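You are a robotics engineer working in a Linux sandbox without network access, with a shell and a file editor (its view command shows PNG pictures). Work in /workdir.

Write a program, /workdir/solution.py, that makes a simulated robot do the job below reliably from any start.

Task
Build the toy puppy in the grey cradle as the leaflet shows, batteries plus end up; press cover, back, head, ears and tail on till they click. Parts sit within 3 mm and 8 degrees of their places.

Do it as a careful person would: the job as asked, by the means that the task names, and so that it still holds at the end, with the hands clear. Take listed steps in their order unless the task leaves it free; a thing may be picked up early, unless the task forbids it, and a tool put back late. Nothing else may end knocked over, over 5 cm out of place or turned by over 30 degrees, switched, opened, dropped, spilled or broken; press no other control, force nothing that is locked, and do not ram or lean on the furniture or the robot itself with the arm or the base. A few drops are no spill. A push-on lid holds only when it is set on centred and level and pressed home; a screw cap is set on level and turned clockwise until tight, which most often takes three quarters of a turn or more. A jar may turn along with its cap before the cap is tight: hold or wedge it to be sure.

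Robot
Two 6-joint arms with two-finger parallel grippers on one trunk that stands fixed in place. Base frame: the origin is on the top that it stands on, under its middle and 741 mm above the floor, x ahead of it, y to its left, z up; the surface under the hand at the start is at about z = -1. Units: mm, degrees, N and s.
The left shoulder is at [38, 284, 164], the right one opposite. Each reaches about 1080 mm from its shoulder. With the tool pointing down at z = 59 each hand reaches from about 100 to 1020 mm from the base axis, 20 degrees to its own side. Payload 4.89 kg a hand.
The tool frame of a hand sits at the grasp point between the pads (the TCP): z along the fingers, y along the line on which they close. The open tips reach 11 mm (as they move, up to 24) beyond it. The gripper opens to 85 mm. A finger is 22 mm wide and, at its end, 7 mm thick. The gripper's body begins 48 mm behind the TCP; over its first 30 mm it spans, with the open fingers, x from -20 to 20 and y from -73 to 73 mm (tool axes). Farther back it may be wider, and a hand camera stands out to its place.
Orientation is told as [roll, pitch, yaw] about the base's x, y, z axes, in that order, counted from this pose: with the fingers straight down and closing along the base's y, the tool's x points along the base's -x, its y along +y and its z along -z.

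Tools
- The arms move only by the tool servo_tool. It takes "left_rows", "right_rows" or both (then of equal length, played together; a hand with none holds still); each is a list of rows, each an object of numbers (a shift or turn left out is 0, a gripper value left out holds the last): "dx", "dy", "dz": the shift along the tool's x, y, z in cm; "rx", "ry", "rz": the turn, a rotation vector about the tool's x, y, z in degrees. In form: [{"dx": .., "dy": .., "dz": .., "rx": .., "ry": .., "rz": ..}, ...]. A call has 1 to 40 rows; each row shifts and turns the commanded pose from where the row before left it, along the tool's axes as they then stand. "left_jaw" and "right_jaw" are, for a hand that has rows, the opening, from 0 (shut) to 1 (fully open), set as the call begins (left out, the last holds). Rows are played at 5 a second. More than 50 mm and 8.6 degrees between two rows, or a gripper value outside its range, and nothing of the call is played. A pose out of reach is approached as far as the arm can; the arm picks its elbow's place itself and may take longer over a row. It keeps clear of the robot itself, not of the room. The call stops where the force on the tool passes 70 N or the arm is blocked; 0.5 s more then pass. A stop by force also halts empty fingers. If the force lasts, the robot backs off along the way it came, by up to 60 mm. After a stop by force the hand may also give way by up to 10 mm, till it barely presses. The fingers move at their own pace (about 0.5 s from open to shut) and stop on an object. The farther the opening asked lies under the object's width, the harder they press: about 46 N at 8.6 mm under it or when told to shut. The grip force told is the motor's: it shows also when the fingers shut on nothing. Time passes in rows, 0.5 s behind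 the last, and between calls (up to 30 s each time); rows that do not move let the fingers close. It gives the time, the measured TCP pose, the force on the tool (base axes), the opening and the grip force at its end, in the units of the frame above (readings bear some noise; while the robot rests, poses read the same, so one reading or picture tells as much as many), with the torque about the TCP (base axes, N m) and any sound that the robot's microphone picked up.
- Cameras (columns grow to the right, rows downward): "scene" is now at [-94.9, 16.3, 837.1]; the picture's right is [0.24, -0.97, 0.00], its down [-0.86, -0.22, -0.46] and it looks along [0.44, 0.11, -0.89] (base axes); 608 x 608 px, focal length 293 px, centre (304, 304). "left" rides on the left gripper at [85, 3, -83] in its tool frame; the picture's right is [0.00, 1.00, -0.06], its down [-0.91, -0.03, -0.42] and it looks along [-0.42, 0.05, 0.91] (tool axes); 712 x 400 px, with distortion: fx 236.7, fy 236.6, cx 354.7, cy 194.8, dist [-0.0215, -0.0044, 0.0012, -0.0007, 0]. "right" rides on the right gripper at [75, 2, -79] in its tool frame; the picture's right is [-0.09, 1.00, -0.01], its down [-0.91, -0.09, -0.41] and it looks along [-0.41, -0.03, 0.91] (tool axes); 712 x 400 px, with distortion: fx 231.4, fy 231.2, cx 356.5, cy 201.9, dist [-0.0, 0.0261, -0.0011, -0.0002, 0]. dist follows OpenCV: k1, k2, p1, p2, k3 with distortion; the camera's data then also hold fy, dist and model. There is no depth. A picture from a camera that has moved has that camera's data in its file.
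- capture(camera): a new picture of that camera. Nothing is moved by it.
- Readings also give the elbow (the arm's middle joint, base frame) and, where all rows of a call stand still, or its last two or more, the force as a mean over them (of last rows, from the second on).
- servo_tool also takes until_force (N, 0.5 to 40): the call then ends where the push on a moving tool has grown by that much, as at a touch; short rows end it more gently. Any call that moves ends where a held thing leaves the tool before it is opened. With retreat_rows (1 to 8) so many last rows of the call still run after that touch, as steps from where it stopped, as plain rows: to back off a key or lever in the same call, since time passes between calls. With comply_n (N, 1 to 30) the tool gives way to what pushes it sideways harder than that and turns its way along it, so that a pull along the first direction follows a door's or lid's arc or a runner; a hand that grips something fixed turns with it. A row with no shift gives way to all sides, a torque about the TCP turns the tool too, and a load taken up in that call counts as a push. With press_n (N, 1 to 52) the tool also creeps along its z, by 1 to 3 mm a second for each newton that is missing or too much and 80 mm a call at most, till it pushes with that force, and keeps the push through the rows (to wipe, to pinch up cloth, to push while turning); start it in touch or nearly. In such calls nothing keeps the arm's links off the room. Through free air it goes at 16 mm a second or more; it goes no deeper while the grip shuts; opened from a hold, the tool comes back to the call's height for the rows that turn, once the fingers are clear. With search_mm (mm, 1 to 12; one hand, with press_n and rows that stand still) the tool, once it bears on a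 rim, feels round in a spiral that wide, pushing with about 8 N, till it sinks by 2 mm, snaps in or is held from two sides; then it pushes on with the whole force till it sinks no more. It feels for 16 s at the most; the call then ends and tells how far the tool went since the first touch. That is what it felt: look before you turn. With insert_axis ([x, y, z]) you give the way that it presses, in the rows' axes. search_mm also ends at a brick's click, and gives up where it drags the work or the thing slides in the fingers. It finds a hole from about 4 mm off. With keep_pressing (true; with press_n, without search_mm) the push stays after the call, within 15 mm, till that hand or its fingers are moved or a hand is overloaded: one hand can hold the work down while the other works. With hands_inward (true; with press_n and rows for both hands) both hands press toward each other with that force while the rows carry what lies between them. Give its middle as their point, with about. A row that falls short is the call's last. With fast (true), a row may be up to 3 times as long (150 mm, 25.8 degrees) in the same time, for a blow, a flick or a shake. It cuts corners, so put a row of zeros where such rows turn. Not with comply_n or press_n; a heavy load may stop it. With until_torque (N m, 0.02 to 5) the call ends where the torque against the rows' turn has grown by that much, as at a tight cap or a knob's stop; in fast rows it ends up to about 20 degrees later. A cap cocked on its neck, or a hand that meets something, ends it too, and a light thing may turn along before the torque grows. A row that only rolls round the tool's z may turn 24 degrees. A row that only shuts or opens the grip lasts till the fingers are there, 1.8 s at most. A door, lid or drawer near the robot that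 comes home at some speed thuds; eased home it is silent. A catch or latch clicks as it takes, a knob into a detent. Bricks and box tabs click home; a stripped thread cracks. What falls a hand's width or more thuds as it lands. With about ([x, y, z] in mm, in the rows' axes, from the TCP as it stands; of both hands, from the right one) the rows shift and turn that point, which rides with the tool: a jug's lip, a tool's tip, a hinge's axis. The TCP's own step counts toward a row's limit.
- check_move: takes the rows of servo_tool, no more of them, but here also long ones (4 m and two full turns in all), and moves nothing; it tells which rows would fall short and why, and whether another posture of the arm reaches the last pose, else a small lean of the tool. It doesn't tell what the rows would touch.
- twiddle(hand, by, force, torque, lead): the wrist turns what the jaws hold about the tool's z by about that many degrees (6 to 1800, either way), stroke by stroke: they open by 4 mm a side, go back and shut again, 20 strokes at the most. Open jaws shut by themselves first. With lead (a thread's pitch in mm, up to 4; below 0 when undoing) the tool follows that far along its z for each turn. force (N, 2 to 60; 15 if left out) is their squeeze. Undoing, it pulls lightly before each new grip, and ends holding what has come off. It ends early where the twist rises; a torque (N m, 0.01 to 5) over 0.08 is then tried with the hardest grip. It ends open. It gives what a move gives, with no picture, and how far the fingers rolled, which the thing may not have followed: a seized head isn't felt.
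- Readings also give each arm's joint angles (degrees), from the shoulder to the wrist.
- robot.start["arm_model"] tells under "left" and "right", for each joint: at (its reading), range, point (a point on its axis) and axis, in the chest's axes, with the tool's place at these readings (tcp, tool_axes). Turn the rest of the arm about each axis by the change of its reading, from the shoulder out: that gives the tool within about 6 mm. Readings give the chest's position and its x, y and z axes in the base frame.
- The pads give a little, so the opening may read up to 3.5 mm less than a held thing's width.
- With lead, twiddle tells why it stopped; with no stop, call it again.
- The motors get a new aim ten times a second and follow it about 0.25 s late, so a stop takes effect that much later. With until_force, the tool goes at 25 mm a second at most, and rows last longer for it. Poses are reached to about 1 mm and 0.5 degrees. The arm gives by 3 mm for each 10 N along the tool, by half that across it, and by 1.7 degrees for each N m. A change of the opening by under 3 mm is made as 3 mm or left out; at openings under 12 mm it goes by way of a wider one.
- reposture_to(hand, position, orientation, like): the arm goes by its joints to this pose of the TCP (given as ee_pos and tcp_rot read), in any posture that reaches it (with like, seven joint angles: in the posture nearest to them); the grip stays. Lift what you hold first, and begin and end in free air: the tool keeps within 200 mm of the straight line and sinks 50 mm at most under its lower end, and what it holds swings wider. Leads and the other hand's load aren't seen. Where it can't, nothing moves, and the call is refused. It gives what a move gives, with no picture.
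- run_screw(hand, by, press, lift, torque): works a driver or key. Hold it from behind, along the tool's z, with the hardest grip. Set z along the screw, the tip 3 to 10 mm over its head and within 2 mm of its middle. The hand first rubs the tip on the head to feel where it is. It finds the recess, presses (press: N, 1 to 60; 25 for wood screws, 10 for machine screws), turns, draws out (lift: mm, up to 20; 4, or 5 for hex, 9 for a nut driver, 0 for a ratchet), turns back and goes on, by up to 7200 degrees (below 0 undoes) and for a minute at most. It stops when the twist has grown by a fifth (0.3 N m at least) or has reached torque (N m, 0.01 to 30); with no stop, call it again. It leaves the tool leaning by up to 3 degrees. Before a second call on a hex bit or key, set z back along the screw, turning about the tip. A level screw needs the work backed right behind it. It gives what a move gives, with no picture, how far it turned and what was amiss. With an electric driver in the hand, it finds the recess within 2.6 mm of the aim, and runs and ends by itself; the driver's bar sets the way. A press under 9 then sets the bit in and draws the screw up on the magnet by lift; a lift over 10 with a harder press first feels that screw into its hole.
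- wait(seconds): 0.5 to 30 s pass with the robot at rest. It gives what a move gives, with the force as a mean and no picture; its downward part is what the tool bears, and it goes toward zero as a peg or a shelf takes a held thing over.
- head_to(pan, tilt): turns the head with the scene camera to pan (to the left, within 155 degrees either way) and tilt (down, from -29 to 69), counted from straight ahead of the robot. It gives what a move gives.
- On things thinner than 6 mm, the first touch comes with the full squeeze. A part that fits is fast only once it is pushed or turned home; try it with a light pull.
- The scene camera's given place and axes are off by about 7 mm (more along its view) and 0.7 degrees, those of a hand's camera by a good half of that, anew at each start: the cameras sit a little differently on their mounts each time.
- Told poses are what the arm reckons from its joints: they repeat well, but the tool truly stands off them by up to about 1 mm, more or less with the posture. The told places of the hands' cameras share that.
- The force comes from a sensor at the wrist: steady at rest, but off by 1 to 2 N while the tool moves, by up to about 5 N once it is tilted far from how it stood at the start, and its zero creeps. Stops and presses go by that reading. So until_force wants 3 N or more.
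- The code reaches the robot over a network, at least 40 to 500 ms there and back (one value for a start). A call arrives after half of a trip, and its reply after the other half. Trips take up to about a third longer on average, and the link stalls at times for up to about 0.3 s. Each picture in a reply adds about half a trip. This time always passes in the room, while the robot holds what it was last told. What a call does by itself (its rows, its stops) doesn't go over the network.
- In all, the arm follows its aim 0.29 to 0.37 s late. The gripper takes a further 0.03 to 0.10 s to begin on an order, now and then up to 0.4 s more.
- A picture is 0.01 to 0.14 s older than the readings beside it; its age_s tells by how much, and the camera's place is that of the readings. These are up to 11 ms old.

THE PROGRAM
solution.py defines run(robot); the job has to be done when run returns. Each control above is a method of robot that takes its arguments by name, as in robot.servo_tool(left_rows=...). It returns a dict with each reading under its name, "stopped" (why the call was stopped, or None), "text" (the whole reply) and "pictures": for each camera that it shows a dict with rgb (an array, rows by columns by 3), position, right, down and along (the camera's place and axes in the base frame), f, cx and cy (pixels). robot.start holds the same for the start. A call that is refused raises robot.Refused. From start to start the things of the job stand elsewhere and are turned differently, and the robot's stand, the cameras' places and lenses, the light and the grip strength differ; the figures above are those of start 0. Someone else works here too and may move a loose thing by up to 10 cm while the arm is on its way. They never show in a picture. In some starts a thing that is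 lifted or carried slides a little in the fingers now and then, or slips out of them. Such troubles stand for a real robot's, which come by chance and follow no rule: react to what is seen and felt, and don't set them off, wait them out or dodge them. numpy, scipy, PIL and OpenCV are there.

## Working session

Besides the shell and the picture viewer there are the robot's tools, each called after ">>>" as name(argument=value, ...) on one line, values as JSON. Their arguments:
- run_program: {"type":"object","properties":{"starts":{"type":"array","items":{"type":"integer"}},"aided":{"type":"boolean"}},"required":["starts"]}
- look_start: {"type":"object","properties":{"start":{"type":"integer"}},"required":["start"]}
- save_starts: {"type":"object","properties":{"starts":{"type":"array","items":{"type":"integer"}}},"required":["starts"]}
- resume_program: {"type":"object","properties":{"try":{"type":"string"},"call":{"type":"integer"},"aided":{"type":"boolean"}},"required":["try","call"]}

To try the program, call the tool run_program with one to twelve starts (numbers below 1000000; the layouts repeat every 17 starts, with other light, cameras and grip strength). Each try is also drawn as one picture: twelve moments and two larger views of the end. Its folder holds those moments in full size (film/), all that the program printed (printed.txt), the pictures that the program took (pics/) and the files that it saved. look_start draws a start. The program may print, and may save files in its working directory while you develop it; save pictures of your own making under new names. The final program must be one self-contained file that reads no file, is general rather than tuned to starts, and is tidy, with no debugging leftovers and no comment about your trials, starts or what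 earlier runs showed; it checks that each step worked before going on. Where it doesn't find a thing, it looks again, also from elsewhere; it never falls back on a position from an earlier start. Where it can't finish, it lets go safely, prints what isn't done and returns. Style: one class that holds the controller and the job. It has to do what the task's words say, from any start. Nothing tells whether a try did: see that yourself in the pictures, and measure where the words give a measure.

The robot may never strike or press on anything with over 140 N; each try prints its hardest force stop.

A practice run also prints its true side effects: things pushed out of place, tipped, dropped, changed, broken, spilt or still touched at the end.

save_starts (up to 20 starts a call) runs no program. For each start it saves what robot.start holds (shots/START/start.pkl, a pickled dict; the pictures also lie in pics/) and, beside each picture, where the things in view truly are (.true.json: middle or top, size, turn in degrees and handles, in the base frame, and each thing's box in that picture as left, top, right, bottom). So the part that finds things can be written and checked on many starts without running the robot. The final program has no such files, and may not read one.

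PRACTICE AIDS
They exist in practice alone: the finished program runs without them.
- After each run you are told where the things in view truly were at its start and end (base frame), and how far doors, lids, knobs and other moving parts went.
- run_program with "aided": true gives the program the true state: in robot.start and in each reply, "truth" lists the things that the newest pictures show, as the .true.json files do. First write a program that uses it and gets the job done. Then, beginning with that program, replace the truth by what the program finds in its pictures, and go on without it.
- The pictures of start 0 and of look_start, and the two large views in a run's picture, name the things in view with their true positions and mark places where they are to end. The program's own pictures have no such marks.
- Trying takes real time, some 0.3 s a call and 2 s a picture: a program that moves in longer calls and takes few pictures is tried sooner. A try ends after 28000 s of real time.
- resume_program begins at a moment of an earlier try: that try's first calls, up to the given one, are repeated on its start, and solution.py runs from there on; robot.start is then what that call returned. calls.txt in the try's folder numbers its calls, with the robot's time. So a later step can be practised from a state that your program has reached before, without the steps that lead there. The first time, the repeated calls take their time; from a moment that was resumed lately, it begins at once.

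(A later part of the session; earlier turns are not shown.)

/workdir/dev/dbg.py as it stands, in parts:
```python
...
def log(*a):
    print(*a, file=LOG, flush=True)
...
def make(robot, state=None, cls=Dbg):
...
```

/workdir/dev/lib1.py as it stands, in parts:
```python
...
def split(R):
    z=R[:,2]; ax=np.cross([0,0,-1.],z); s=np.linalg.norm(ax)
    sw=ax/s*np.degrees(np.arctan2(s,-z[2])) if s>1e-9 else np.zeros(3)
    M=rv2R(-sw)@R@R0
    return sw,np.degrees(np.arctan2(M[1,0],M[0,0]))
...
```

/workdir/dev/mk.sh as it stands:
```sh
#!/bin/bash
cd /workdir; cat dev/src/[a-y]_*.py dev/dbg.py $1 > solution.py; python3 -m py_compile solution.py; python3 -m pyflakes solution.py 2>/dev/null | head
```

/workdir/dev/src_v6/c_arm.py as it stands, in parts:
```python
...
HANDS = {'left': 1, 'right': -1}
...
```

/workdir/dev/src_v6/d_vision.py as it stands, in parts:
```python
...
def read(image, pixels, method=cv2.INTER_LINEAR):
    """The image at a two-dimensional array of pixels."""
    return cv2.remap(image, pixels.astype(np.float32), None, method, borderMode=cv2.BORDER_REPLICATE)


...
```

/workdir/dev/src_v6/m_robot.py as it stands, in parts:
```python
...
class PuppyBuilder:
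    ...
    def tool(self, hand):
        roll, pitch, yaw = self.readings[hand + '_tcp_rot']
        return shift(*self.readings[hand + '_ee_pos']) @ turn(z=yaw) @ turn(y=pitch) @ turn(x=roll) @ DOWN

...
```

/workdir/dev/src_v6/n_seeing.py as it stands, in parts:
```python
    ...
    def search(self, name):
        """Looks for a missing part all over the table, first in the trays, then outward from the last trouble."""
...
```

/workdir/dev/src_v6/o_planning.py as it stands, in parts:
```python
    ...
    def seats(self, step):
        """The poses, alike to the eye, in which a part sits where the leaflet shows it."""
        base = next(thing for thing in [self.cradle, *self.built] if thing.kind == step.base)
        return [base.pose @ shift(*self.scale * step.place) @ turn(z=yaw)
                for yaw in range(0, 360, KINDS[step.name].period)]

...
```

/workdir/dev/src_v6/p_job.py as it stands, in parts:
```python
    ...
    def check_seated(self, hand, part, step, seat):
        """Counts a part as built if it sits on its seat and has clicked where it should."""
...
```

```bash
cd /workdir; ls runs/045_start3017/pics | grep png | tr '\n' ' '; echo; python3 dev/sm.py runs/046_* | cut -c1-260; grep -h -A0 "INSERT" runs/044_*/log.txt | wc -l
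```

```text
000_left.png 000_right.png 000_scene.png 006_left.png 007_right.png 011_left.png 014_left.png 016_left.png 019_left.png 023_right.png 026_right.png 028_right.png 031_right.png 035_left.png 038_left.png 040_left.png 043_left.png 047_right.png 050_right.png 052_right.png 055_right.png 058_right.png 061_right.png 066_right.png 069_right.png 071_right.png 074_left.png 083_left.png 084_right.png 088_right.png 091_right.png 096_right.png 099_right.png 101_right.png 104_left.png 113_left.png 114_right.png 118_left.png 121_left.png 125_left.png 128_left.png 130_left.png 132_right.png 141_left.png 142_right.png 146_left.png 149_left.png 153_left.png 156_left.png 158_left.png 160_right.png 169_left.png 170_right.png 174_left.png 177_left.png 181_left.png 184_left.png 186_left.png 188_right.png 199_left.png 200_right.png 203_left.png 207_left.png 211_left.png 213_left.png 216_left.png 218_right.png 227_left.png 228_right.png 231_left.png 234_left.png 239_left.png 241_left.png 243_left.png 245_right.png 254_left.png 255_right.png 258_left.png 262_left.png 266_left.png 268_left.png 270_left.png 273_right.png 281_left.png 282_right.png 287_left.png 290_left.png 294_left.png 297_left.png 300_left.png 308_left.png 309_right.png 313_right.png 316_right.png 320_right.png 322_right.png 324_right.png 327_left.png 339_left.png 340_right.png 344_left.png 347_left.png 351_left.png 353_left.png 355_left.png 357_right.png 371_left.png 372_right.png 388_left.png 391_left.png 395_left.png 397_left.png 399_left.png 401_right.png 410_left.png 411_right.png 414_right.png 417_right.png 421_right.png 423_right.png 425_right.png 428_left.png 439_left.png 440_right.png 443_left.png 446_left.png 450_left.png 452_left.png 455_left.png 457_right.png 502_left.png 504_left.png 506_right.png 546_left.png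 547_right.png 550_left.png 554_left.png 558_left.png 560_left.png 562_left.png 564_right.png 575_left.png 576_right.png 
== runs/046_start3015
#42 belly INSERT touch:9.1 8(4):0.2 1(1):0.1 [-0.2 0.3]
#141 cover TROUBLE #144 RuntimeError('it is no longer where it was')
#141 cover SURVEY [367. 174. 12.] ['cover']
#141 cover SURVEYED [] [('lef', 2.23), ('rig', 2.14), ('tai', 1.7), ('col', 2.42)]
#153 cover LINE [1.15] [0.7 0.6 -0.8] [-0.2 -0.2 0.]
#153 cover INSERT touch:15.0 touch:15.6 touch:15.1 touch:15.7 touch:2.1 8(7):1.9 10(10):1.9 17(16):1.8 24(23):0.9* 1(4):1.3 [-0.9 -1.3]
#260 right leg LINE [2.13] [0.2 0.3 -0.2] [0.8 0.1 -0.1]
worst [1.5 1.2 1.7] co23 ba23 ta30 he29 ea23 ea23
== runs/046_start3017
#92 battery LINE [1.49, 1.37, 1.58, 1.08, 1.08] [1.9 -0.1 -1.8] [-0.2 -0.8 -0.]
#142 cover LINE [0.99, 0.94, 0.89, 0.56, 0.47] [-0.5 0. 0.2] [0. -0. 0.3]
#244 right leg LINE [2.05] [0.4 -0.1 -0.4] [0.3 -0.1 -0.2]
#328 collar LINE [1.36, 1.43, 1.27, 1.2, 1.11] [-0.8 -0.3 1.6] [-0.2 1.4 -0.]
#381 ear INSERT touch:5.3 touch:5.5 touch:5.3 touch:1.2 8(7):1.0 10(10):1.0 17(16):0.8 24(24):0.5 31(30):-0.4* 1(5):-0.1 [-0. 0.3]
worst [1.4 1.4 1.4] co16 ba29 ta38 he21 ea30 ea23
299
```

```bash
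cd /workdir && for d in runs/044_* runs/034_* runs/046_*; do awk -v d=${d: -4} '/^PLAN/{k=$5} /^INSERT/{if(k=="tail") print d,k,$0} /^INSPECT tail/{print "      ",$0}' $d/log.txt; done | paste - - | cut -c1-230
```

```text
3001 tail INSERT touch:1.6 8(7):1.4 10(10):1.3 17(16):0.5* 1(3):0.6 [ 0.3 -0.5]	       INSPECT tail True [-0.1  0.1  0.1] [-0.2  0.  -0.4] [2.25, 2.25, 1.67] snap
3002 tail INSERT touch:2.8 8(7):2.9 10(10):2.8 17(16):2.4 24(23):2.2 31(30):1.6* 1(5):1.7 [-0.1  0.2]	       INSPECT tail True [0.1 0.  0.3] [-0.3 -0.1  0.3] [2.17, 2.14, 2.06] snap
3003 tail INSERT touch:1.5 8(7):1.3 10(10):1.3 17(17):1.0 24(23):0.0* 1(4):0.1 [-0.1 -0.6]	       INSPECT tail True [-0.3  0.3  0.2] [-0.1 -0.2 -0.7] [2.03, 1.59, 1.5] snap
3004 tail INSERT touch:1.6 8(7):1.4 10(10):1.6 17(16):1.4 24(23):-0.0* 1(3):0.2 [ 0.5 -0.3]	       INSPECT tail True [-0.1 -0.1  0.3] [-0.1  0.8 -0.3] [2.11, 2.13, 1.95] snap
3005 tail INSERT touch:0.9 8(8):0.7 10(10):0.7 17(16):0.6 24(24):0.4 31(30):-0.3* 1(5):-0.2 [-0.8 -0.4]	       INSPECT tail True [-0.1  0.1  0.3] [-0.2 -0.2 -0.7] [2.04, 2.04, 1.88] snap
3006 tail INSERT touch:1.6 8(8):1.4 10(10):1.4 17(17):1.2 24(24):1.1 31(30):0.1* 1(4):0.4 [-0.8 -0.4]	       INSPECT tail True [-0.3  0.1  0.6] [ 0.1 -0.3 -0.1] [2.18, 2.16, 1.98] snap
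3007 tail INSERT touch:1.6 8(8):1.3 10(10):1.3 17(17):1.2 24(24):0.2* 1(5):0.4 [-0.1 -0.2]	       INSPECT tail True [-0.3  0.4  0.4] [-0.4 -0.1  0.2] [2.06, 2.03, 0.8] snap
3008 tail INSERT touch:1.5 8(7):1.3 10(10):1.2 17(16):1.1 24(23):0.8 31(30):-0.0* 1(4):0.2 [ 0.1 -0.4]	       INSPECT tail True [-0.2 -0.1  0.3] [ 0.2 -0.2 -0.3] [2.15, 2.18, 1.62] snap
3009 tail INSERT touch:2.2 8(8):2.0 10(11):2.0 17(17):1.9 24(24):0.6* 1(4):0.9 [-0.5  0.3]	       INSPECT tail True [-0.1  0.1  0.3] [-0.1  0.4 -0.2] [2.25, 2.22, 2.14] snap
3010 tail INSERT touch:1.3 8(7):1.1 10(10):1.0 17(16):-0.3* 1(3):-0.2 [ 0.1 -0.3]	       INSPECT tail True [-0.   0.1  0. ] [-0.1 -0.3 -0.1] [1.94, 1.96, 1.57] snap
t129 tail INSERT touch:1.5 8(8):1.3 10(10):1.3 17(17):1.2 24(24):1.0 31(30):0.1* 1(4):0.3 [ 0.2 -0.6]	       INSPECT tail True [-0.4 -0.3  0.1] [ 0.1 -0.2 -0.1] [1.79, 1.78, 1.33] snap
t130 tail INSERT touch:1.7 8(8):1.4 10(10):1.4 17(17):1.2 24(23):0.4* 1(4):0.5 [ 0.4 -0. ]	       INSPECT tail True [-0.2 -0.1 -0.2] [-0.  -0.6 -0.1] [2.07, 2.08, 1.94] snap
t131 tail INSERT touch:1.8 8(8):1.7 10(11):1.6 17(18):1.4 24(24):0.5* 1(5):0.7 [-0.3  0.1]	       INSPECT tail True [-0.2  0.3  0.5] [-0.4 -0.1 -0.3] [2.27, 2.24, 1.55] snap
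t132 tail INSERT touch:1.8 8(7):1.6 10(10):1.5 17(17):1.4 24(23):0.4* 1(5):0.5 [ 0.  -0.2]	       INSPECT tail True [-0.2  0.2  0.1] [-0.2 -0.6 -0.1] [2.17, 2.17, 1.72] snap
t133 tail INSERT touch:1.6 8(8):1.4 10(11):1.3 17(17):1.2 24(23):0.3* 1(5):0.4 [-0.2 -0.3]	       INSPECT tail True [-0.2  0.1  0.3] [-0.3 -0.3 -0.3] [2.23, 2.2, 1.58] snap
t134 tail INSERT touch:1.9 8(7):1.7 10(10):1.6 17(16):1.5 24(23):1.5 31(30):0.2* 1(5):0.4 [-0.3 -0.2]	       INSPECT tail True [-0.1  0.4  0.1] [-0.4  0.2 -0.2] [2.25, 2.22, 2.13] snap
t135 tail INSERT touch:0.9 8(8):0.7 10(10):0.7 17(17):0.6 24(24):0.5 31(30):-0.5* 1(5):-0.3 [ 0.2 -0.2]	       INSPECT tail True [-0.3  0.1  0.5] [-0.1 -0.2 -0.2] [2.01, 1.96, 1.34] snap
t136 tail INSERT touch:5.9 touch:1.4 8(7):1.2 10(10):1.2 17(16):1.1 24(24):1.0 31(30):-0.0* 1(5):0.1 [-0.6 -0.5]	       INSPECT tail True [-0.3  0.3  0.5] [-0.4 -0.3 -0.7] [1.85, 1.83, 1.35] snap
t137 tail INSERT touch:2.3 8(7):2.2 10(10):2.1 17(17):2.0 24(24):1.9 31(30):0.9* 1(5):1.1 [-0.2 -0.4]	       INSPECT tail True [-0.1  0.1  0.6] [-0.1 -0.1 -0.6] [2.29, 2.27, 1.71] snap
t138 tail INSERT touch:1.8 8(8):1.7 10(10):1.7 17(17):1.7 24(24):1.6 31(31):1.4 38(36):-2.1* 1(6):-1.9 [-0.2  0.4]	       INSPECT tail True [-0.1  0.1  0.3] [ 0.   0.  -0.2] [2.11, 2.11, 2.04] snap
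3015 tail INSERT touch:2.4 8(8):2.2 10(10):2.1 17(17):2.0 24(24):2.0 31(30):0.9* 1(5):1.4 [-0.4 -0.1]	       INSPECT tail True [0.1 0.5 0.4] [-0.2  0.  -1.1] [1.83, 1.81, 1.66] snap
3017 tail INSERT touch:2.5 8(8):2.2 10(10):2.2 17(16):2.0 24(24):1.9 31(31):1.8 38(38):1.0* 1(6):1.3 [-0.7  1. ]	       INSPECT tail True [0.2 0.5 0.5] [-0.8  0.1 -0.6] [2.03, 1.98, 1.88] snap
```

```bash
cd /workdir && cat > dev/probe.py <<'P'
def run(robot):
    print(robot.start['text'][:2500])
    for c in ('scene','left','right'): robot.capture(camera=c)
P
cp dev/probe.py solution.py
```

```text
(no output)
```

>>> resume_program(try="045_start3015", call=348)

```text
start 3015: the program ran to its end; ended at 856 s after 3 calls; force stops 0; side effects: pp collar is still touched; picture: runs/047_start3015/film.png
truly, at the start (base frame, mm): belly shell middle [233.0, -436.0, 23.0], turned 108.0 degrees; tested gearbox middle [320.0, -467.0, 42.0], turned 10.0 degrees; green battery middle [304.0, 257.0, 28.0], turned -75.0 degrees; green battery middle [329.0, 212.0, 28.0], turned 153.0 degrees; left leg middle [149.0, 210.0, 41.0], turned 98.0 degrees; left leg middle [242.0, 171.0, 41.0], turned -25.0 degrees; right leg middle [219.0, 249.0, 41.0], turned -155.0 degrees; right leg middle [186.0, 113.0, 41.0], turned -59.0 degrees; red collar middle [391.0, 113.0, 7.0], turned -160.0 degrees; battery cover middle [367.0, 175.0, 12.0], turned 47.0 degrees; back shell middle [388.0, -412.0, 45.0], turned 95.0 degrees; puppy head middle [286.0, -335.0, 29.0], turned 161.0 degrees; puppy tail middle [300.0, 93.0, 26.0], turned 55.0 degrees; puppy leaflet middle [634.0, -121.0, 123.0], turned -90.0 degrees
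truly, at the end (base frame, mm): belly shell middle [309.0, -134.0, 68.0], turned -92.0 degrees; left leg middle [277.0, -77.0, 46.0], turned -93.0 degrees; left leg middle [272.0, -182.0, 46.0], turned -92.0 degrees; right leg middle [347.0, -80.0, 46.0], turned -93.0 degrees; right leg middle [342.0, -186.0, 46.0], turned -92.0 degrees; red collar middle [391.0, 112.0, 39.0], turned -160.0 degrees; back shell middle [309.0, -134.0, 121.0], turned -92.0 degrees; puppy head middle [286.0, -335.0, 29.0], turned 161.0 degrees; brown ear middle [194.0, 38.0, 17.0], turned -137.0 degrees; brown ear middle [232.0, 64.0, 17.0], turned 154.0 degrees; puppy tail middle [307.0, -199.0, 165.0], turned -95.0 degrees; limb tray middle [259.0, 150.0, 5.0], turned -67.0 degrees; puppy leaflet middle [634.0, -121.0, 123.0], turned -90.0 degrees; body tray middle [303.0, -422.0, 5.0], turned -83.0 degrees
time: 855.1
left_ee_pos: [390.6, 112.3, 62.8]
left_tcp_rot: [-0.2, -0.4, 20.0]
left_contact_force: [0.3, -0.7, -1.1]
left_mean force: [0.21, -0.83, -1.09]
left_wrist_torque: [0.09, 0.05, -0.02]
left_grip_width: 32.7
left_grasp_force: 42.7
left_joint angles: [25.7, 7.6, 0.0, 128.2, 136.2, 90.1, 45.7]
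left_elbow: [108.1, 389.0, 584.9]
right_ee_pos: [401.0, -560.5, 359.6]
right_tcp_rot: [0.0, -0.4, 0.2]
right_contact_force: [0.1, -0.6, 0.9]
right_mean force: [-0.4, -1.22, 1.12]
right_wrist_torque: [0.08, 0.03, 0.01]
right_grip_width: 75.9
right_grasp_force: 0.0
right_joint angles: [-43.9, -20.4, 0.0, 104.7, 84.6, 89.8, -44.0]
right_elbow: [-42.2, -311.8, 562.1]
right joints allow a turn about the tool's z of: [210.0, -130.0]
chest position: [-0.1, 0.1, 163.9]
chest axes: [[1.0, 0.0, 0.0], [0.0, 1.0, 0.0], [0.0, 0.0, 1.0]]
head pan, tilt: [-19.7, 68.8]
```

```bash
cd /workdir && cp dev/final_v2.py solution.py; awk 'NF>4' runs/045_start3015/calls.txt | head; cat runs/045_start3015/printed.txt; for r in 045 046; do awk '{printf "%s%s:%.1f ", ($4=="capture"?"C":($4=="wait"?"W":"")), $1, $2-p; p=$2} END{print ""}' runs/${r}_start3015/calls.txt | fold -w 230 | head -5; echo; done; grep -h "#[0-9]* t[0-9]* " runs/046_start3015/log.txt | awk '{t=substr($2,2); if(t-p>15) print t-p, $0; p=t}' | cut -c1-170
```

```text
The puppy is built.
1:1.5 2:2.9 3:1.1 4:2.2 C5:0.1 C6:0.2 7:7.3 8:3.9 C9:0.0 10:3.6 C11:0.1 12:3.1 C13:0.1 14:4.0 C15:0.0 16:5.4 17:4.1 C18:0.1 19:4.1 C20:0.1 21:2.9 C22:0.1 23:4.0 C24:0.1 25:6.6 26:4.5 C27:0.1 28:4.6 C29:0.0 30:2.6 C31:0.1 32:4.5 C3
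3:0.1 34:4.8 35:4.5 C36:0.0 37:4.6 C38:0.1 39:3.7 C40:0.1 41:2.9 C42:0.1 43:28.0 C44:0.0 45:1.5 46:2.3 C47:0.1 48:1.7 49:1.3 50:2.3 C51:0.1 52:11.6 C53:0.1 54:4.1 C55:0.1 56:7.1 C57:0.1 58:2.2 59:3.4 60:2.3 61:2.3 62:1.5 63:1.7 64
:1.1 C65:0.1 C66:0.1 67:5.4 68:8.8 69:0.8 C70:0.1 71:1.8 72:3.2 C73:0.1 74:1.8 75:1.3 76:1.0 C77:0.1 78:7.5 C79:0.1 80:2.6 C81:0.1 82:7.4 C83:0.1 84:2.5 85:5.6 86:2.3 87:2.3 88:1.0 89:1.9 90:1.6 C91:0.1 C92:0.1 93:5.8 94:3.7 C95:0
.1 96:1.6 97:2.1 C98:0.1 99:1.7 100:1.3 101:1.1 C102:0.1 103:6.0 C104:0.0 105:2.0 C106:0.1 107:6.7 C108:0.1 109:2.4 110:5.6 111:2.3 112:2.2 113:1.1 114:2.1 115:1.3 C116:0.1 C117:0.1 118:7.4 119:5.5 C120:0.1 121:1.6 122:2.1 C123:0.
1 124:1.7 125:1.3 126:1.1 C127:0.1 128:8.4 C129:0.1 130:2.4 C131:0.1 132:18.9 C133:0.1 134:2.4 135:1.9 136:0.9 137:1.9 138:0.9 139:1.8 140:0.9 141:1.8 142:0.9 143:1.8 144:0.9 145:5.7 146:2.3 147:2.3 148:1.1 149:2.1 150:1.2 C151:0.

1:1.5 2:2.9 3:1.1 4:2.3 C5:0.0 C6:0.2 7:6.9 8:3.9 C9:0.1 10:3.5 C11:0.1 12:3.1 C13:0.1 14:4.0 C15:0.0 16:5.4 17:4.1 C18:0.1 19:4.1 C20:0.1 21:3.0 C22:0.0 23:4.0 C24:0.1 25:6.5 26:4.5 C27:0.0 28:4.6 C29:0.1 30:2.5 C31:0.1 32:4.6 C3
3:0.0 34:4.8 35:4.5 C36:0.1 37:4.6 C38:0.0 39:3.8 C40:0.1 41:2.9 C42:0.1 43:25.1 C44:0.1 45:1.9 46:2.3 C47:0.1 48:1.8 49:1.3 50:2.3 C51:0.0 52:11.1 C53:0.1 54:3.8 C55:0.1 56:7.4 C57:0.1 58:2.2 59:2.3 60:2.3 61:2.3 62:2.4 63:1.7 64
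:1.1 C65:0.0 C66:0.2 67:5.8 68:8.8 C69:0.0 70:1.8 71:3.1 C72:0.0 73:1.8 74:1.3 75:1.1 C76:0.1 77:7.4 C78:0.1 79:2.6 C80:0.1 81:7.3 C82:0.1 83:2.4 84:5.9 85:2.3 86:2.3 87:1.3 88:2.1 89:1.1 C90:0.0 C91:0.2 92:5.4 93:3.7 C94:0.1 95:1
.0 96:2.1 C97:0.0 98:1.8 99:1.3 100:1.1 C101:0.0 102:6.1 C103:0.1 104:1.8 C105:0.1 106:6.5 C107:0.0 108:2.4 109:5.5 110:2.3 111:2.3 112:1.1 113:2.1 114:1.3 C115:0.1 C116:0.1 117:8.9 118:5.3 C119:0.1 120:1.6 121:2.1 C122:0.1 123:1.
8 124:1.2 125:1.1 C126:0.1 127:5.4 C128:0.1 129:2.5 C130:0.1 131:6.9 C132:0.1 133:2.2 134:5.5 135:2.3 136:2.3 137:1.1 138:2.1 139:1.3 C140:0.0 C141:0.2 142:7.2 143:4.6 C144:0.0 145:4.3 146:5.1 C147:0.1 148:4.5 C149:0.1 150:2.6 C15

78    #43 t120 r 19 [ 234.2 -435.5   94.5] lean [-7.6 23.8] yaw 17.7 err [-0.2 -0.4  0.7] F [1.5 0.2 3.5] w 75.9    
106    #67 t172 l 24 [400. 560. 360.] lean [0. 0.] yaw 0.0 err [-0.5  0.4  0.1] F [-0.05 -0.45 -0.01] w 76.4    
140    #92 t231 r 18 [ 400. -560.  360.] lean [0. 0.] yaw 0.0 err [ 1.4 -0.6 -2.4] F [-0.29 -0.22  0.62] w 76.4    
167    #117 t283 r 24 [ 400. -560.  360.] lean [0. 0.] yaw 0.0 err [-0.2  0.3  0.6] F [0.05 0.27 0.21] w 76.4    
194    #142 t335 r 26 [ 400. -560.  360.] lean [0. 0.] yaw 0.0 err [-0.3 -0.2  0.8] F [0.34 0.43 0.4 ] w 76.4    
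217    #154 t370 l 10 [292.7 210.6 103. ] lean [-8.7  8.3] yaw -133.7 err [ 0.   0.3 -0.3] F [-0.6  -0.51 -0.59] w 76.4    
259    #187 t445 l 38 [156.4 214.8 128. ] lean [0. 0.] yaw -172.1 err [-2.1 -0.6  1.6] F [-0.4 -1.   1. ] w 75.9    
286    #211 t496 r 22 [ 400. -560.  360.] lean [0. 0.] yaw 0.0 err [ 0.2 -0.3  0. ] F [ 0.12 -0.45  0.9 ] w 76.4    
312    #236 t547 r 22 [ 400. -560.  360.] lean [0. 0.] yaw 0.0 err [0.5 0.3 0.8] F [-0.12 -0.42  0.66] w 76.4    
344    #261 t604 r 24 [ 400. -560.  360.] lean [0. 0.] yaw 0.0 err [-0.2 -0.2  0.1] F [-0.04 -0.91  0.57] w 76.4    
16    #275 t649 l 7 [ 348.1 -189.   105.1] lean [-1.1  0.8] yaw 176.1 err [ 0.3 -0.1  0. ] F [ 0.7 -1.  -0.5] w 30.5 {'until_force': 5}   
386    #284 t669 l 28 [400. 560. 360.] lean [0. 0.] yaw 0.0 err [-3.8  0.1  1.5] F [ 0.15 -0.45  0.1 ] w 76.4    
418    #312 t729 r 17 [ 400. -560.  360.] lean [0. 0.] yaw 0.0 err [-0.7 -0.5 -0.3] F [-0.3  -0.66  0.94] w 75.9    
450    #341 t790 r 24 [ 400. -560.  360.] lean [0. 0.] yaw 0.0 err [-0.6 -0.5  0.3] F [-0.01 -0.46  0.73] w 75.9    
484    #367 t850 l 22 [400. 560. 360.] lean [0. 0.] yaw 0.0 err [-2.   0.7 -0.3] F [ 0.19 -0.4  -0.49] w 75.9    
518    #397 t914 r 18 [ 400. -560.  360.] lean [0. 0.] yaw 0.0 err [-1.6 -1.   0.4] F [ 0.05 -0.85  1.56] w 76.4    
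549    #425 t973 r 28 [ 400. -560.  360.] lean [0. 0.] yaw 0.0 err [-0.1  0.   0.3] F [ 0.03 -0.68  1.26] w 76.4    
```

```bash
cd /workdir && cp dev/probe.py solution.py; grep -n -A14 "^PLAN.* ear " runs/046_start3015/log.txt | cut -c1-200
```

```text
606:PLAN #396 t909 cpu133 ear [231.8  63.5   2.8] [  0.    0.  -23.7] left cost 2.4 [ 0.   0.  30.3] lean [0. 0.] yaw -90.0  w 13.2 open 31.2
607-   #397 t914 r 18 [ 400. -560.  360.] lean [0. 0.] yaw 0.0 err [-1.6 -1.   0.4] F [ 0.05 -0.85  1.56] w 76.4    
608-   #398 t920 l 28 [231.8  63.5  78.1] lean [0. 0.] yaw -113.7 err [-0.7  0.1 -0.1] F [-0.57 -0.79  0.2 ] w 75.9    
609-   look s125 left #399
610-   fit ear s125 x [ 0.3  0.2  0.   0.   0.  -2. ] m 2.13 
611-   cand ear [([232.0, 64.0, 18.0], 1.0, 2.15), ([232.0, 64.0, 18.0], 1.0, 2.15)]
612-   fit ear s125 x [-0.   0.1  0.   0.   0.   1.2] m 2.47 
613-   #400 t922 l 1 [232.1  63.7  74. ] lean [0. 0.] yaw -115.7 err [ 0.7  0.1 -0.1] F [-0.4  0.   0.1] w 31.6    
614-   #401 t925 l 9 [232.1  63.7  33.1] lean [0. 0.] yaw -115.7 err [-0.6  0.6  0.5] F [ 0.6 -0.5 -0.5] w 31.6 {'until_force': 5}   
615-   look s126 left #402
616-   fit ear s126 x [ 0.1  0.3  0.   0.   0.  -0.2] m 1.63 
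617-   #403 t926 l 4 [231.5  64.3  33.6] lean [0.1 0.4] yaw -115.9 err [ 0.3 -0.1  0. ] F [ 0.22 -0.45  0.06] w 13.2    
618-   #404 t928 l 3 [231.8  64.2  45.6] lean [0.1 0.4] yaw -115.9 err [-0.2  0.   0.7] F [-0.3  0.1 -1.1] w 13.2 {'until_force': 20}   
619-   #405 t929 l 2 [231.6  64.2  56.3] lean [0.1 0.4] yaw -115.9 err [-0.2  0.3 -0.4] F [ 0.3 -0.2 -0.5] w 12.7    
620-   look s127 left #406
--
646:PLAN #424 t966 cpu137 ear [194.2  38.2   2.8] [  -0.   -0. -139.] left cost 3.3 [ 0.   0.  30.3] lean [0. 0.] yaw 90.0  w 13.2 open 25.2
647-   #425 t973 r 28 [ 400. -560.  360.] lean [0. 0.] yaw 0.0 err [-0.1  0.   0.3] F [ 0.03 -0.68  1.26] w 76.4    
648-   #426 t979 l 24 [194.2  38.2  78.1] lean [0. 0.] yaw -49.0 err [-0.2  0.5  0.1] F [-0.55 -0.92 -0.17] w 76.7    
649-   look s133 left #427
650-   fit ear s133 x [-0.4  0.3  0.   0.   0.   5.3] m 2.06 
651-   cand ear [([194.0, 39.0, 18.0], 1.0, 2.12)]
652-   #428 t980 l 1 [193.7  38.5  74.2] lean [0. 0.] yaw -43.7 err [0.3 0.3 0.5] F [-0.2 -0.9  0. ] w 25.7    
653-   #429 t982 l 9 [193.7  38.5  33.1] lean [0. 0.] yaw -43.7 err [ 0.2  0.2 -0.1] F [-0.3 -0.2 -0.1] w 25.7 {'until_force': 5}   
654-   look s134 left #430
655-   fit ear s134 x [ 0.2 -0.1  0.   0.   0.   1.7] m 1.68 
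656-   #431 t984 l 4 [193.9  38.7  33. ] lean [0.3 0.3] yaw -43.7 err [0.  0.  0.3] F [0.08 0.09 0.53] w 13.2    
657-   #432 t986 l 3 [193.9  38.7  45.3] lean [0.3 0.3] yaw -43.7 err [ 0.   0.  -0.3] F [ 0.  -0.9 -1.3] w 13.2 {'until_force': 20}   
658-   #433 t987 l 2 [193.9  38.7  55. ] lean [0.2 0.2] yaw -43.7 err [0.  0.1 0. ] F [ 0.1 -0.9 -1.1] w 13.2    
659-   look s135 left #434
660-   track ear first 2.00 best 2.00   [0. 0. 0.] [-0. -0.  0.]
```

>>> resume_program(try="045_start3015", call=428)

```text
start 3015: the program ran to its end; ended at 1024 s after 3 calls; force stops 1, the hardest at 70 N; side effects: pp ear1 is still touched; picture: runs/048_start3015/film.png
truly, at the start (base frame, mm): belly shell middle [233.0, -436.0, 23.0], turned 108.0 degrees; tested gearbox middle [320.0, -467.0, 42.0], turned 10.0 degrees; green battery middle [304.0, 257.0, 28.0], turned -75.0 degrees; green battery middle [329.0, 212.0, 28.0], turned 153.0 degrees; left leg middle [149.0, 210.0, 41.0], turned 98.0 degrees; left leg middle [242.0, 171.0, 41.0], turned -25.0 degrees; right leg middle [219.0, 249.0, 41.0], turned -155.0 degrees; right leg middle [186.0, 113.0, 41.0], turned -59.0 degrees; red collar middle [391.0, 113.0, 7.0], turned -160.0 degrees; battery cover middle [367.0, 175.0, 12.0], turned 47.0 degrees; back shell middle [388.0, -412.0, 45.0], turned 95.0 degrees; puppy head middle [286.0, -335.0, 29.0], turned 161.0 degrees; puppy tail middle [300.0, 93.0, 26.0], turned 55.0 degrees; puppy leaflet middle [634.0, -121.0, 123.0], turned -90.0 degrees
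truly, at the end (base frame, mm): belly shell middle [309.0, -135.0, 68.0], turned -93.0 degrees; left leg middle [277.0, -77.0, 46.0], turned -93.0 degrees; left leg middle [272.0, -182.0, 46.0], turned -92.0 degrees; right leg middle [347.0, -80.0, 46.0], turned -94.0 degrees; right leg middle [342.0, -185.0, 46.0], turned -92.0 degrees; red collar middle [311.0, -79.0, 146.0], turned -172.0 degrees; back shell middle [309.0, -135.0, 121.0], turned -92.0 degrees; puppy head middle [312.0, -67.0, 178.0], turned -92.0 degrees; brown ear middle [194.0, 38.0, 17.0], turned -133.0 degrees; brown ear middle [298.0, -81.0, 212.0], turned 87.0 degrees; puppy tail middle [306.0, -199.0, 165.0], turned -96.0 degrees; limb tray middle [259.0, 150.0, 5.0], turned -67.0 degrees; body tray middle [303.0, -422.0, 5.0], turned -83.0 degrees
time: 1023.7
left_ee_pos: [196.9, 35.7, 33.3]
left_tcp_rot: [0.3, 0.1, -43.0]
left_contact_force: [-0.3, -0.8, 0.5]
left_mean force: [-1.28, 0.61, 4.72]
left_wrist_torque: [0.11, -0.03, 0.0]
left_grip_width: 13.2
left_grasp_force: 42.7
left_joint angles: [51.4, 6.4, 0.0, 136.0, 142.2, 90.3, 8.4]
left_elbow: [84.1, 379.0, 585.9]
right_ee_pos: [399.2, -560.2, 359.9]
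right_tcp_rot: [0.1, -0.1, 0.0]
right_contact_force: [0.0, -0.8, 0.8]
right_mean force: [-0.31, -0.94, 0.81]
right_wrist_torque: [0.1, 0.03, 0.02]
right_grip_width: 75.9
right_grasp_force: 0.2
right_joint angles: [-44.0, -20.5, 0.0, 104.7, 84.2, 89.9, -44.0]
right_elbow: [-41.9, -312.1, 562.0]
left joints allow a turn about the tool's z of: [180.0, -160.0]
chest position: [-0.1, 0.1, 163.9]
chest axes: [[1.0, 0.0, 0.0], [0.0, 1.0, 0.0], [0.0, 0.0, 1.0]]
head pan, tilt: [-19.7, 68.8]
stops so far: 1, the hardest at 70 N
stopped in row 1 (left hand): the force on the tool passed its limit at 70 N (the readings are from after the stop); the commanded pose is now the measured one
```

```bash
cd /workdir && cp dev/final_v2.py solution.py; ls runs/048_start3015/pics | tail -12; python3 - <<'P'
import cv2,numpy as np,glob
fs=sorted(glob.glob('runs/045_start3015/pics/*.png'))
print([f[-13:] for f in fs[-10:]])
fs=fs[-8:-5]+[f for f in sorted(glob.glob('runs/048_start3015/pics/*left.png'))][-1:]
ims=[]
for f in fs:
    im=cv2.imread(f)[::-1,::-1].copy(); im=(255*(im/255.)**.7).astype(np.uint8); im=cv2.resize(im[:,130:580],None,fx=1.7,fy=1.7,interpolation=cv2.INTER_CUBIC); cv2.putText(im,f[-13:],(5,20),0,.6,(0,0,255),2); ims.append(im)
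cv2.imwrite('/tmp/a.jpg',np.vstack([np.hstack(ims[i:i+2]) for i in range(0,4,2)]))
P
```

```text
478_scene.json
478_scene.png
479_left.json
479_left.png
480_right.json
480_right.png
['/466_left.png', '467_right.png', '/470_left.png', '/473_left.png', '/477_left.png', '/480_left.png', '/482_left.png', '484_right.png', '/494_left.png', '495_right.png']
```

View /tmp/a.jpg

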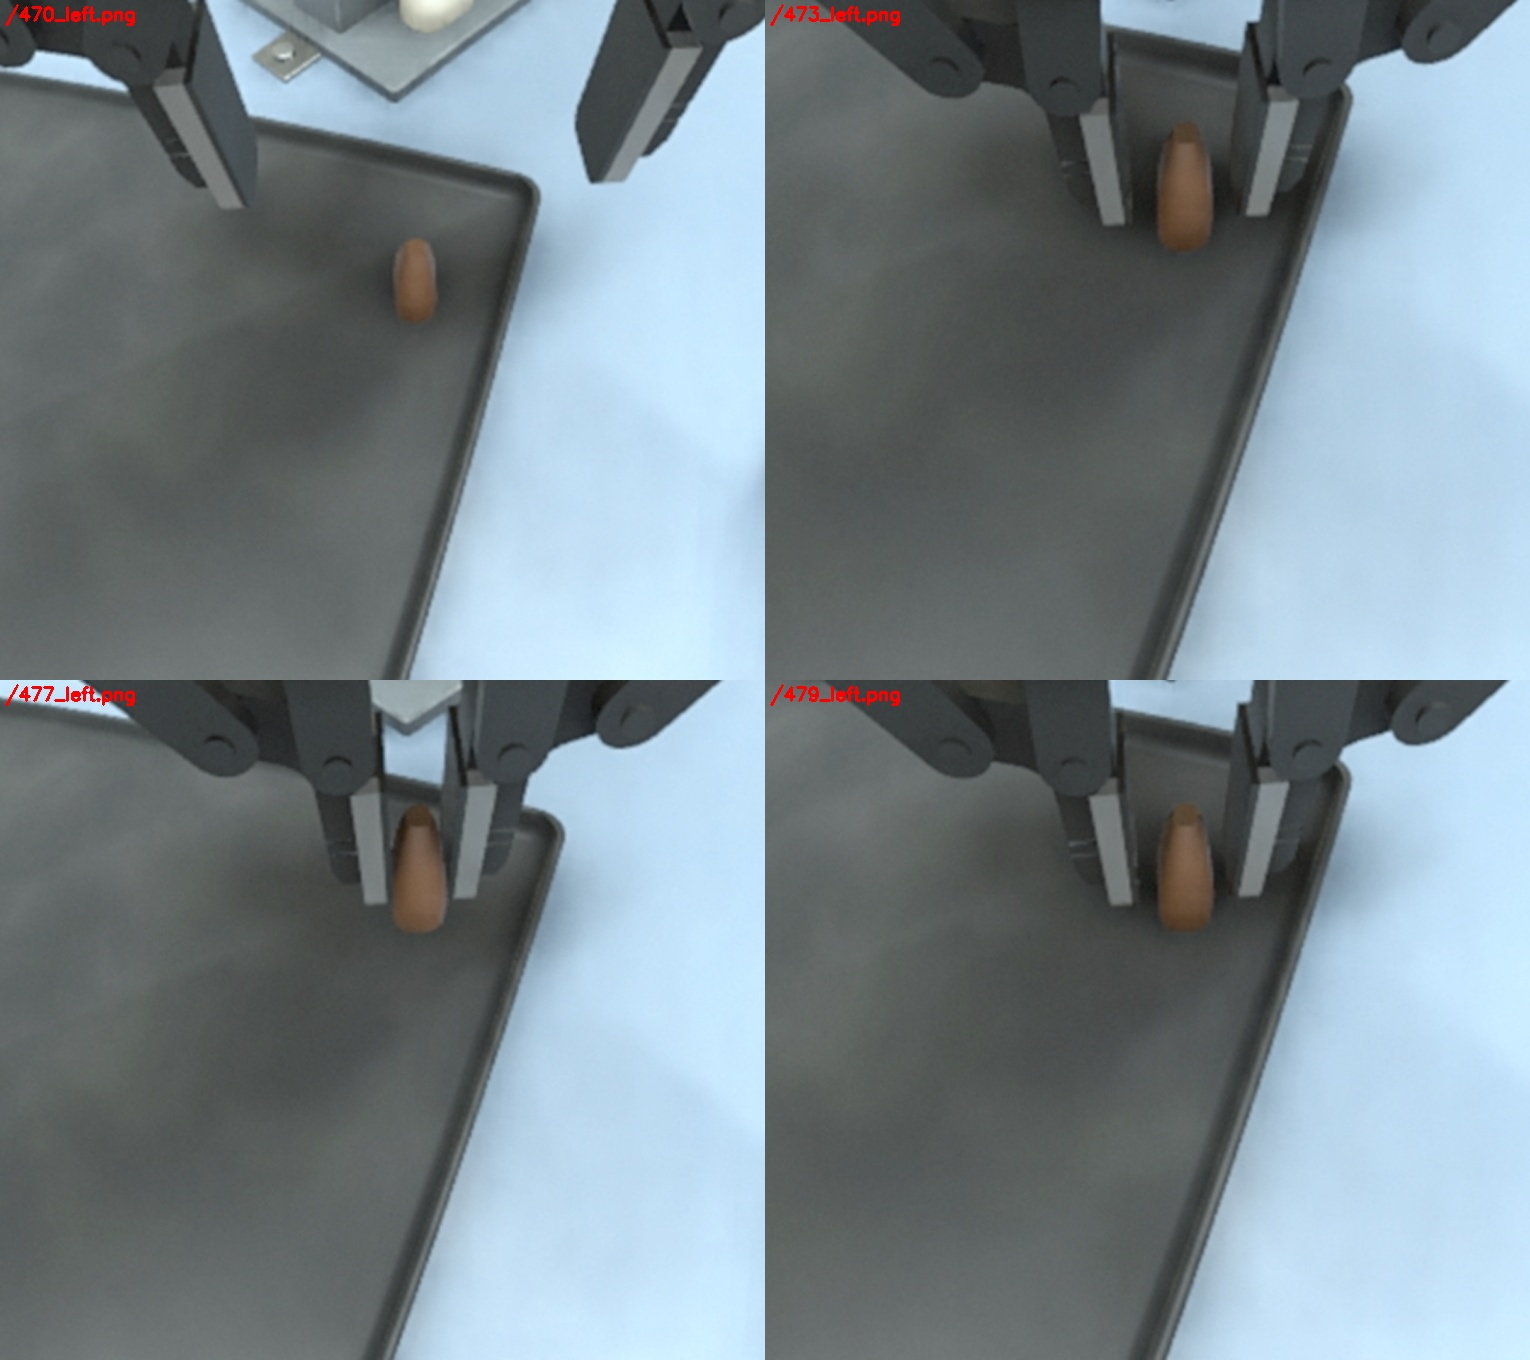

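```bash
cd /workdir && grep -H "passed its limit" runs/*/log.txt | cut -c1-260 | tail -20; echo; for d in runs/*/; do [ -f $d/log.txt ] && awk -v d=$d '/^PLAN/{k=$5} /^INSERT/{i=$0} /^PRESS_ON/{print d,k,i; print "        ",$0}' $d/log.txt; done | cut -c1-240 | tail -60
```

```text
runs/023_start50/log.txt:   #692 t2720 r 4 [ 441.7 -151.2   26.4] lean [32.3 20.3] yaw 121.4 err [-0.4  0.1  0.7] F [ 1.46 -1.54  4.33] w 17.1  NOT stopped in row 1 (right hand): the force on the tool passed its limit at 70 N (the readings are from after the s

runs/025_start105/ tail INSERT touch:0.8 8(7):0.6 10(10):0.6 17(16):0.5 24(23):0.4 31(30):0.3 38(35):-4.0 1(6):-3.6 [0.3 0.5]
         PRESS_ON touch:41.7 10(9):41.3 17(16):41.2 24(23):40.7 31(30):40.0 38(37):39.7* 1(7):40.6
runs/034_start135/ ear INSERT touch:-1.3 8(8):-1.5 10(10):-1.5 17(16):-2.1 1(4):-1.1 [0.2 0.6]
         PRESS_ON touch:23.0 10(9):22.4 17(16):21.2* 1(3):21.8
```

```bash
cd /workdir && python3 - <<'P'
import glob,re,collections
R=collections.defaultdict(list)
for d in sorted(glob.glob('runs/0[2-4][0-9]_*/log.txt')):
    if d[5:8] not in ('025','027','034','044','046','020','021','022','023','024'): continue
    for l in open(d):
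        if l.startswith('PLAN'): k=l.split()[4]
        if l.startswith('INSERT'):
            m=re.search(r' (\d+)\(\d+\):\S+\*',l)
            if m: R[k].append(int(m[1]))
for k,v in R.items(): print(k,sorted(collections.Counter(v).items()))
P
grep -n -A42 "^PLAN.* tail " runs/046_start3017/log.txt | cut -c1-200 | grep -v "look\|fit"; grep STATE runs/046_start3017/log.txt | tail -6
```

```text
cover [(10, 1), (17, 33), (24, 34), (31, 10)]
back [(17, 9), (24, 29), (31, 30), (38, 9)]
tail [(17, 4), (24, 27), (31, 24), (38, 14), (45, 1)]
head [(17, 1), (24, 25), (31, 33), (38, 11), (45, 2)]
ear [(8, 1), (10, 1), (17, 44), (22, 2), (24, 59), (31, 28)]
463:PLAN #298 t755 cpu99 tail [302.8 161.8   0.3] [  0.    0.  104.7] left cost 2.0 [ 0.   0.  30.3] lean [0. 0.] yaw 0.0  w 18.8 open 36.8
464-   #299 t761 r 18 [ 400. -560.  360.] lean [0. 0.] yaw 0.0 err [-1.5  0.2  2.4] F [ 0.23 -0.24  0.38] w 76.3    
465-   #300 t770 l 40 [302.8 161.8  95.6] lean [0. 0.] yaw 104.7 err [-0.2 -0.   0.5] F [ 0.37  0.5  -0.06] w 76.0    
468-   cand tail [([304.0, 158.0, 24.0], 1.0, 1.72)]
472-   #302 t772 l 1 [302.9 161.6  92.1] lean [0. 0.] yaw 103.6 err [-0.   0.  -0.2] F [0.7 0.7 0.1] w 36.8    
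473-   #303 t776 l 13 [302.9 161.6  30.6] lean [0. 0.] yaw 103.6 err [-0.5  0.2  0.7] F [-0.1  0.1  1.1] w 36.8 {'until_force': 5}   
476-   #305 t778 l 4 [302.4 161.8  31.3] lean [0.  0.4] yaw 103.6 err [-0.1  0.1  0.3] F [-0.28  0.84  1.68] w 18.4    
477-   #306 t779 l 3 [302.3 161.9  43.6] lean [0.  0.4] yaw 103.6 err [ 1.  -0.3 -0.3] F [ 0.2  0.5 -0.5] w 18.4 {'until_force': 20}   
478-   #307 t780 l 2 [303.3 161.6  53.3] lean [0.  0.4] yaw 103.6 err [-0.2 -0.   0.1] F [-0.3  0.9  0.2] w 18.4    
480-   track tail first 1.38 best 1.38   [0. 0. 0.] [-0.  0. -0.]
481-   #309 t786 l 16 [ 326.3 -144.7  200.1] lean [0.2 0.6] yaw 87.0 err [-0.7  0.1 -1.4] F [0.6 0.9 0.4] w 18.4    
483-   track tail first 1.46 best 1.46   [0. 0. 0.] [-0.  0. -0.]
484-   #311 t788 l 2 [ 326.3 -144.7  190.1] lean [0.2 0.6] yaw 87.0 err [ 0.5 -0.2  0.3] F [0.2 0.4 0.3] w 18.4 {'until_force': 5}   
486-   #313 t795 r 24 [ 423.7 -246.2  315.7] lean [31.8 31.8] yaw 135.0 err [ 0.5  0.4 -0.5] F [ 1.31 -1.03 -0.22] w 76.3    
488-   tail s101,s102 x [-0.3 -0.1 -0.6 -0.1 -0.6 -0.9] m 1.33 slack [ 1.3 -0.4  0. ]
489-LINE [1.33, 1.18, 1.22, 0.98, 0.82] [-0.3 -0.1 -0.6] [-0.1 -0.6 -0.9]
490-   #315 t798 l 5 [ 327.4 -145.2  181.6] lean [-0.3  0.6] yaw 87.3 err [-0.5  0.5 -0.8] F [0.1 0.6 0.3] w 18.4 {'until_force': 5}   
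491-   #316 t801 l 10 [ 327.4 -145.2  165.4] lean [-0.3  0.6] yaw 87.3 err [0.1 0.4 6.5] F [-0.2  0.3  1.7] w 18.4 {'until_force': 5} NOT stopped in row 10 (left hand): FORCE; the commanded pose now l
492-   #317 t803 l 8 [ 327.4 -145.2  171.9] lean [-0.3  0.6] yaw 87.3 err [ 0.4  0.1 -0.3] F [-0.85  1.67  7.54] w 18.4 {'press_n': 8.3}   
493-   #318 t806 l 8 [ 327.8 -145.1  171.6] lean [-0.2  0.7] yaw 87.1 err [-0.3 -0.1  0. ] F [-0.31  2.16  9.83] w 18.4 {'press_n': 10.3}   
494-   #319 t808 l 8 [ 327.5 -145.2  171.6] lean [-0.2  0.5] yaw 87.1 err [ 0.4 -0.1 -0.2] F [-0.7   3.9  16.21] w 18.4 {'press_n': 17.3}   
495-   #320 t810 l 8 [ 327.8 -144.9  171.4] lean [-0.3  0.5] yaw 87.1 err [ 0.2 -0.3 -0.1] F [-1.42  2.84 23.88] w 18.4 {'press_n': 24.3}   
496-   #321 t813 l 8 [ 327.9 -145.   171.3] lean [-0.5  0.4] yaw 87.1 err [ 0.3 -0.3 -0.1] F [-2.44  4.23 30.81] w 18.4 {'press_n': 31.3}   
497-   #322 t815 l 8 [ 327.8 -144.8  171.2] lean [-0.6  0.4] yaw 87.1 err [-0.  -0.7 -0.8] F [-1.51  4.28 37.51] w 18.4 {'press_n': 38.3}   {'heard': 'snap'}
498-   #323 t818 l 8 [ 327.8 -145.5  170.4] lean [-0.7  0.2] yaw 87.1 err [-1.1  1.3  0.3] F [ 1.15 -1.    6.29] w 18.4 {'press_n': 1.3}   
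499-INSERT touch:2.5 8(8):2.2 10(10):2.2 17(16):2.0 24(24):1.9 31(31):1.8 38(38):1.0* 1(6):1.3 [-0.7  1. ]
500-   #324 t819 l 1 [ 326.7 -144.2  170.7] lean [-0.4  0.7] yaw 86.9 err [-0.2  0.3 -0.5] F [ 0.57 -0.08  0.58] w 25.6    
501-   #325 t821 l 7 [ 326.5 -143.9  235.2] lean [0.1 0.6] yaw 87.4 err [-0.1  0.3 -0.1] F [ 0.2  0.8 -0.2] w 25.6    
502-   #326 t823 l 1 [ 326.4 -143.6  235.1] lean [0.1 0.6] yaw 87.4 err [ 0.1  0.  -0.2] F [0.27 0.72 0.1 ] w 76.0    
505-INSPECT tail True [0.2 0.5 0.5] [-0.8  0.1 -0.6] [2.03, 1.98, 1.88] snap
STATE work back 269
STATE work tail 298
STATE work collar 328
STATE work head 353
STATE work ear 381
STATE work ear 416
```

```bash
cd /workdir && cat > dev/x6.py <<'P'
def run(robot):
    b=make(robot,'/workdir/runs/046_start3017/state_328.pk'); b.aim={h:b.tool(h) for h in HANDS}
    part=b.built.pop(); seat=b.seats(part.step)[0]; b.snapped=False; b.goal=seat
    b.check_seated('left',part,part.step,seat)
    log(b.readings['text'])
    print(open('log.txt').read()[:6000])
P
bash dev/mk.sh dev/x6.py
```

```text
(no output)
```

>>> resume_program(try="045_start3017", call=327)

```text
start 3017: the program ran to its end; ended at 877 s after 15 calls; force stops 0; side effects: none; picture: runs/049_start3017/film.png
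truly, at the start (base frame, mm): belly shell middle [249.0, -395.0, 21.0], turned 88.0 degrees; tested gearbox middle [337.0, -462.0, 41.0], turned -33.0 degrees; green battery middle [436.0, 298.0, 26.0], turned -48.0 degrees; green battery middle [397.0, 226.0, 26.0], turned -57.0 degrees; left leg middle [313.0, 254.0, 39.0], turned -9.0 degrees; left leg middle [351.0, 297.0, 39.0], turned 35.0 degrees; right leg middle [273.0, 286.0, 39.0], turned -112.0 degrees; right leg middle [305.0, 359.0, 39.0], turned -180.0 degrees; red collar middle [357.0, 106.0, 5.0], turned 68.0 degrees; battery cover middle [412.0, 181.0, 10.0], turned -102.0 degrees; back shell middle [421.0, -414.0, 43.0], turned 83.0 degrees; puppy head middle [331.0, -329.0, 27.0], turned 124.0 degrees; brown ear middle [201.0, 254.0, 15.0], turned -144.0 degrees; brown ear middle [263.0, 192.0, 15.0], turned 178.0 degrees; puppy tail middle [303.0, 159.0, 24.0], turned -75.0 degrees; puppy leaflet middle [614.0, -204.0, 124.0], turned -83.0 degrees
truly, at the end (base frame, mm): belly shell middle [326.0, -83.0, 66.0], turned -88.0 degrees; left leg middle [292.0, -134.0, 44.0], turned -88.0 degrees; left leg middle [289.0, -28.0, 44.0], turned -88.0 degrees; right leg middle [363.0, -132.0, 44.0], turned -90.0 degrees; right leg middle [359.0, -25.0, 44.0], turned -89.0 degrees; red collar middle [358.0, 106.0, 5.0], turned 68.0 degrees; back shell middle [326.0, -83.0, 119.0], turned -88.0 degrees; puppy head middle [331.0, -329.0, 27.0], turned 124.0 degrees; brown ear middle [201.0, 254.0, 15.0], turned -144.0 degrees; brown ear middle [264.0, 192.0, 15.0], turned 178.0 degrees; puppy tail middle [328.0, -148.0, 165.0], turned -89.0 degrees; puppy leaflet middle [614.0, -204.0, 124.0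], turned -83.0 degrees; body tray middle [337.0, -407.0, 3.0], turned -95.0 degrees
.] yaw -179.4 err [ 0.  -0.  11.9] F [0.2 0.5 1.3] w 0.0 {'until_force': 5} NOT stopped in row 11 (left hand): FORCE; the commanded pose now lies on the row's line, as far along as the tool got 
   #334 t857 l 8 [ 325.4 -158.3  212.1] lean [0. 0.] yaw -179.4 err [ 0.5 -0.1 -0.4] F [-0.35 -0.92  9.52] w 0.0 {'press_n': 10.6}   
   #335 t859 l 8 [ 325.9 -158.5  211.7] lean [-0.1 -0.3] yaw -179.7 err [-0.3 -1.7 -0.6] F [-0.07 -2.89 16.58] w 0.0 {'press_n': 17.6}   
   #336 t862 l 8 [ 325.6 -160.7  211.1] lean [-0.5 -0.5] yaw -179.7 err [ 0.4 -0.9 -1. ] F [-0.34 -6.21 23.67] w 0.0 {'press_n': 24.6}   
   #337 t864 l 8 [ 325.9 -162.8  210.1] lean [-0.8 -0.6] yaw -179.8 err [ 0.1 -0.1 -0.5] F [-1.21 -3.73 31.27] w 0.0 {'press_n': 31.6}   
   #338 t867 l 8 [ 325.8 -163.6  209.6] lean [-0.8 -0.8] yaw -179.8 err [ 0.3  0.6 -0.1] F [-0.69 -2.38 38.55] w 0.0 {'press_n': 38.6}   
   #339 t869 l 8 [ 326.  -163.4  209.5] lean [-0.9 -0.9] yaw -179.7 err [ 0.4  0.3 -0.1] F [-0.75 -1.35 45.16] w 0.0 {'press_n': 45.6}   
   #340 t872 l 8 [ 326.3 -163.3  209.4] lean [-0.9 -1. ] yaw -179.7 err [ 0.1  0.1 -0.1] F [-0.85 -0.02 51.52] w 0.0 {'press_n': 52.0}   
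   #341 t874 l 8 [ 326.4 -163.2  209.3] lean [-1.  -1.2] yaw -179.7 err [-0.9  1.9  2.6] F [ 0.53 -0.47 11.83] w 0.0 {'press_n': 1.6}   
   #342 t876 l 3 [ 325.5 -161.3  236.9] lean [ 0.2 -0.2] yaw -179.7 err [-0.7 -0.1 -0.4] F [0.2 0.3 0.4] w 0.0    
   #343 t877 l 1 [ 324.8 -161.4  236.5] lean [ 0.2 -0.2] yaw -179.7 err [ 0.  -0.  -0.2] F [0.3  0.35 0.27] w 76.3    
PRESS_ON touch:73.4 10(10):73.0 17(17):72.4 24(24):71.4 31(31):70.9 38(39):70.8 45(45):70.7 52(52):70.6 1(12):73.2
time: 877.2
left_ee_pos: [324.8, -161.4, 236.3]
left_tcp_rot: [-0.3, 0.1, -179.7]
left_contact_force: [0.2, 0.3, 0.5]
left_mean force: [0.3, 0.35, 0.27]
left_wrist_torque: [-0.03, 0.03, 0.01]
left_grip_width: 76.3
left_grasp_force: 0.0
left_joint angles: [53.5, 19.6, 0.0, 83.0, 102.5, 90.3, -126.2]
left_elbow: [139.1, 301.0, 564.0]
right_ee_pos: [399.4, -559.6, 360.3]
right_tcp_rot: [0.0, -0.2, 0.1]
right_contact_force: [0.0, 0.3, -0.2]
right_mean force: [0.2, 0.38, -0.26]
right_wrist_torque: [-0.04, 0.03, 0.0]
right_grip_width: 76.3
right_grasp_force: 0.0
right_joint angles: [-43.9, -20.5, 0.0, 104.7, 84.3, 89.9, -44.0]
right_elbow: [-43.0, -311.9, 562.0]
left joints allow a turn about the tool's z of: [50.0, -300.0]
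chest position: [0.0, -0.1, 163.9]
chest axes: [[1.0, 0.0, 0.0], [0.0, 1.0, 0.0], [0.0, 0.0, 1.0]]
head pan, tilt: [-6.8, 57.7]
```

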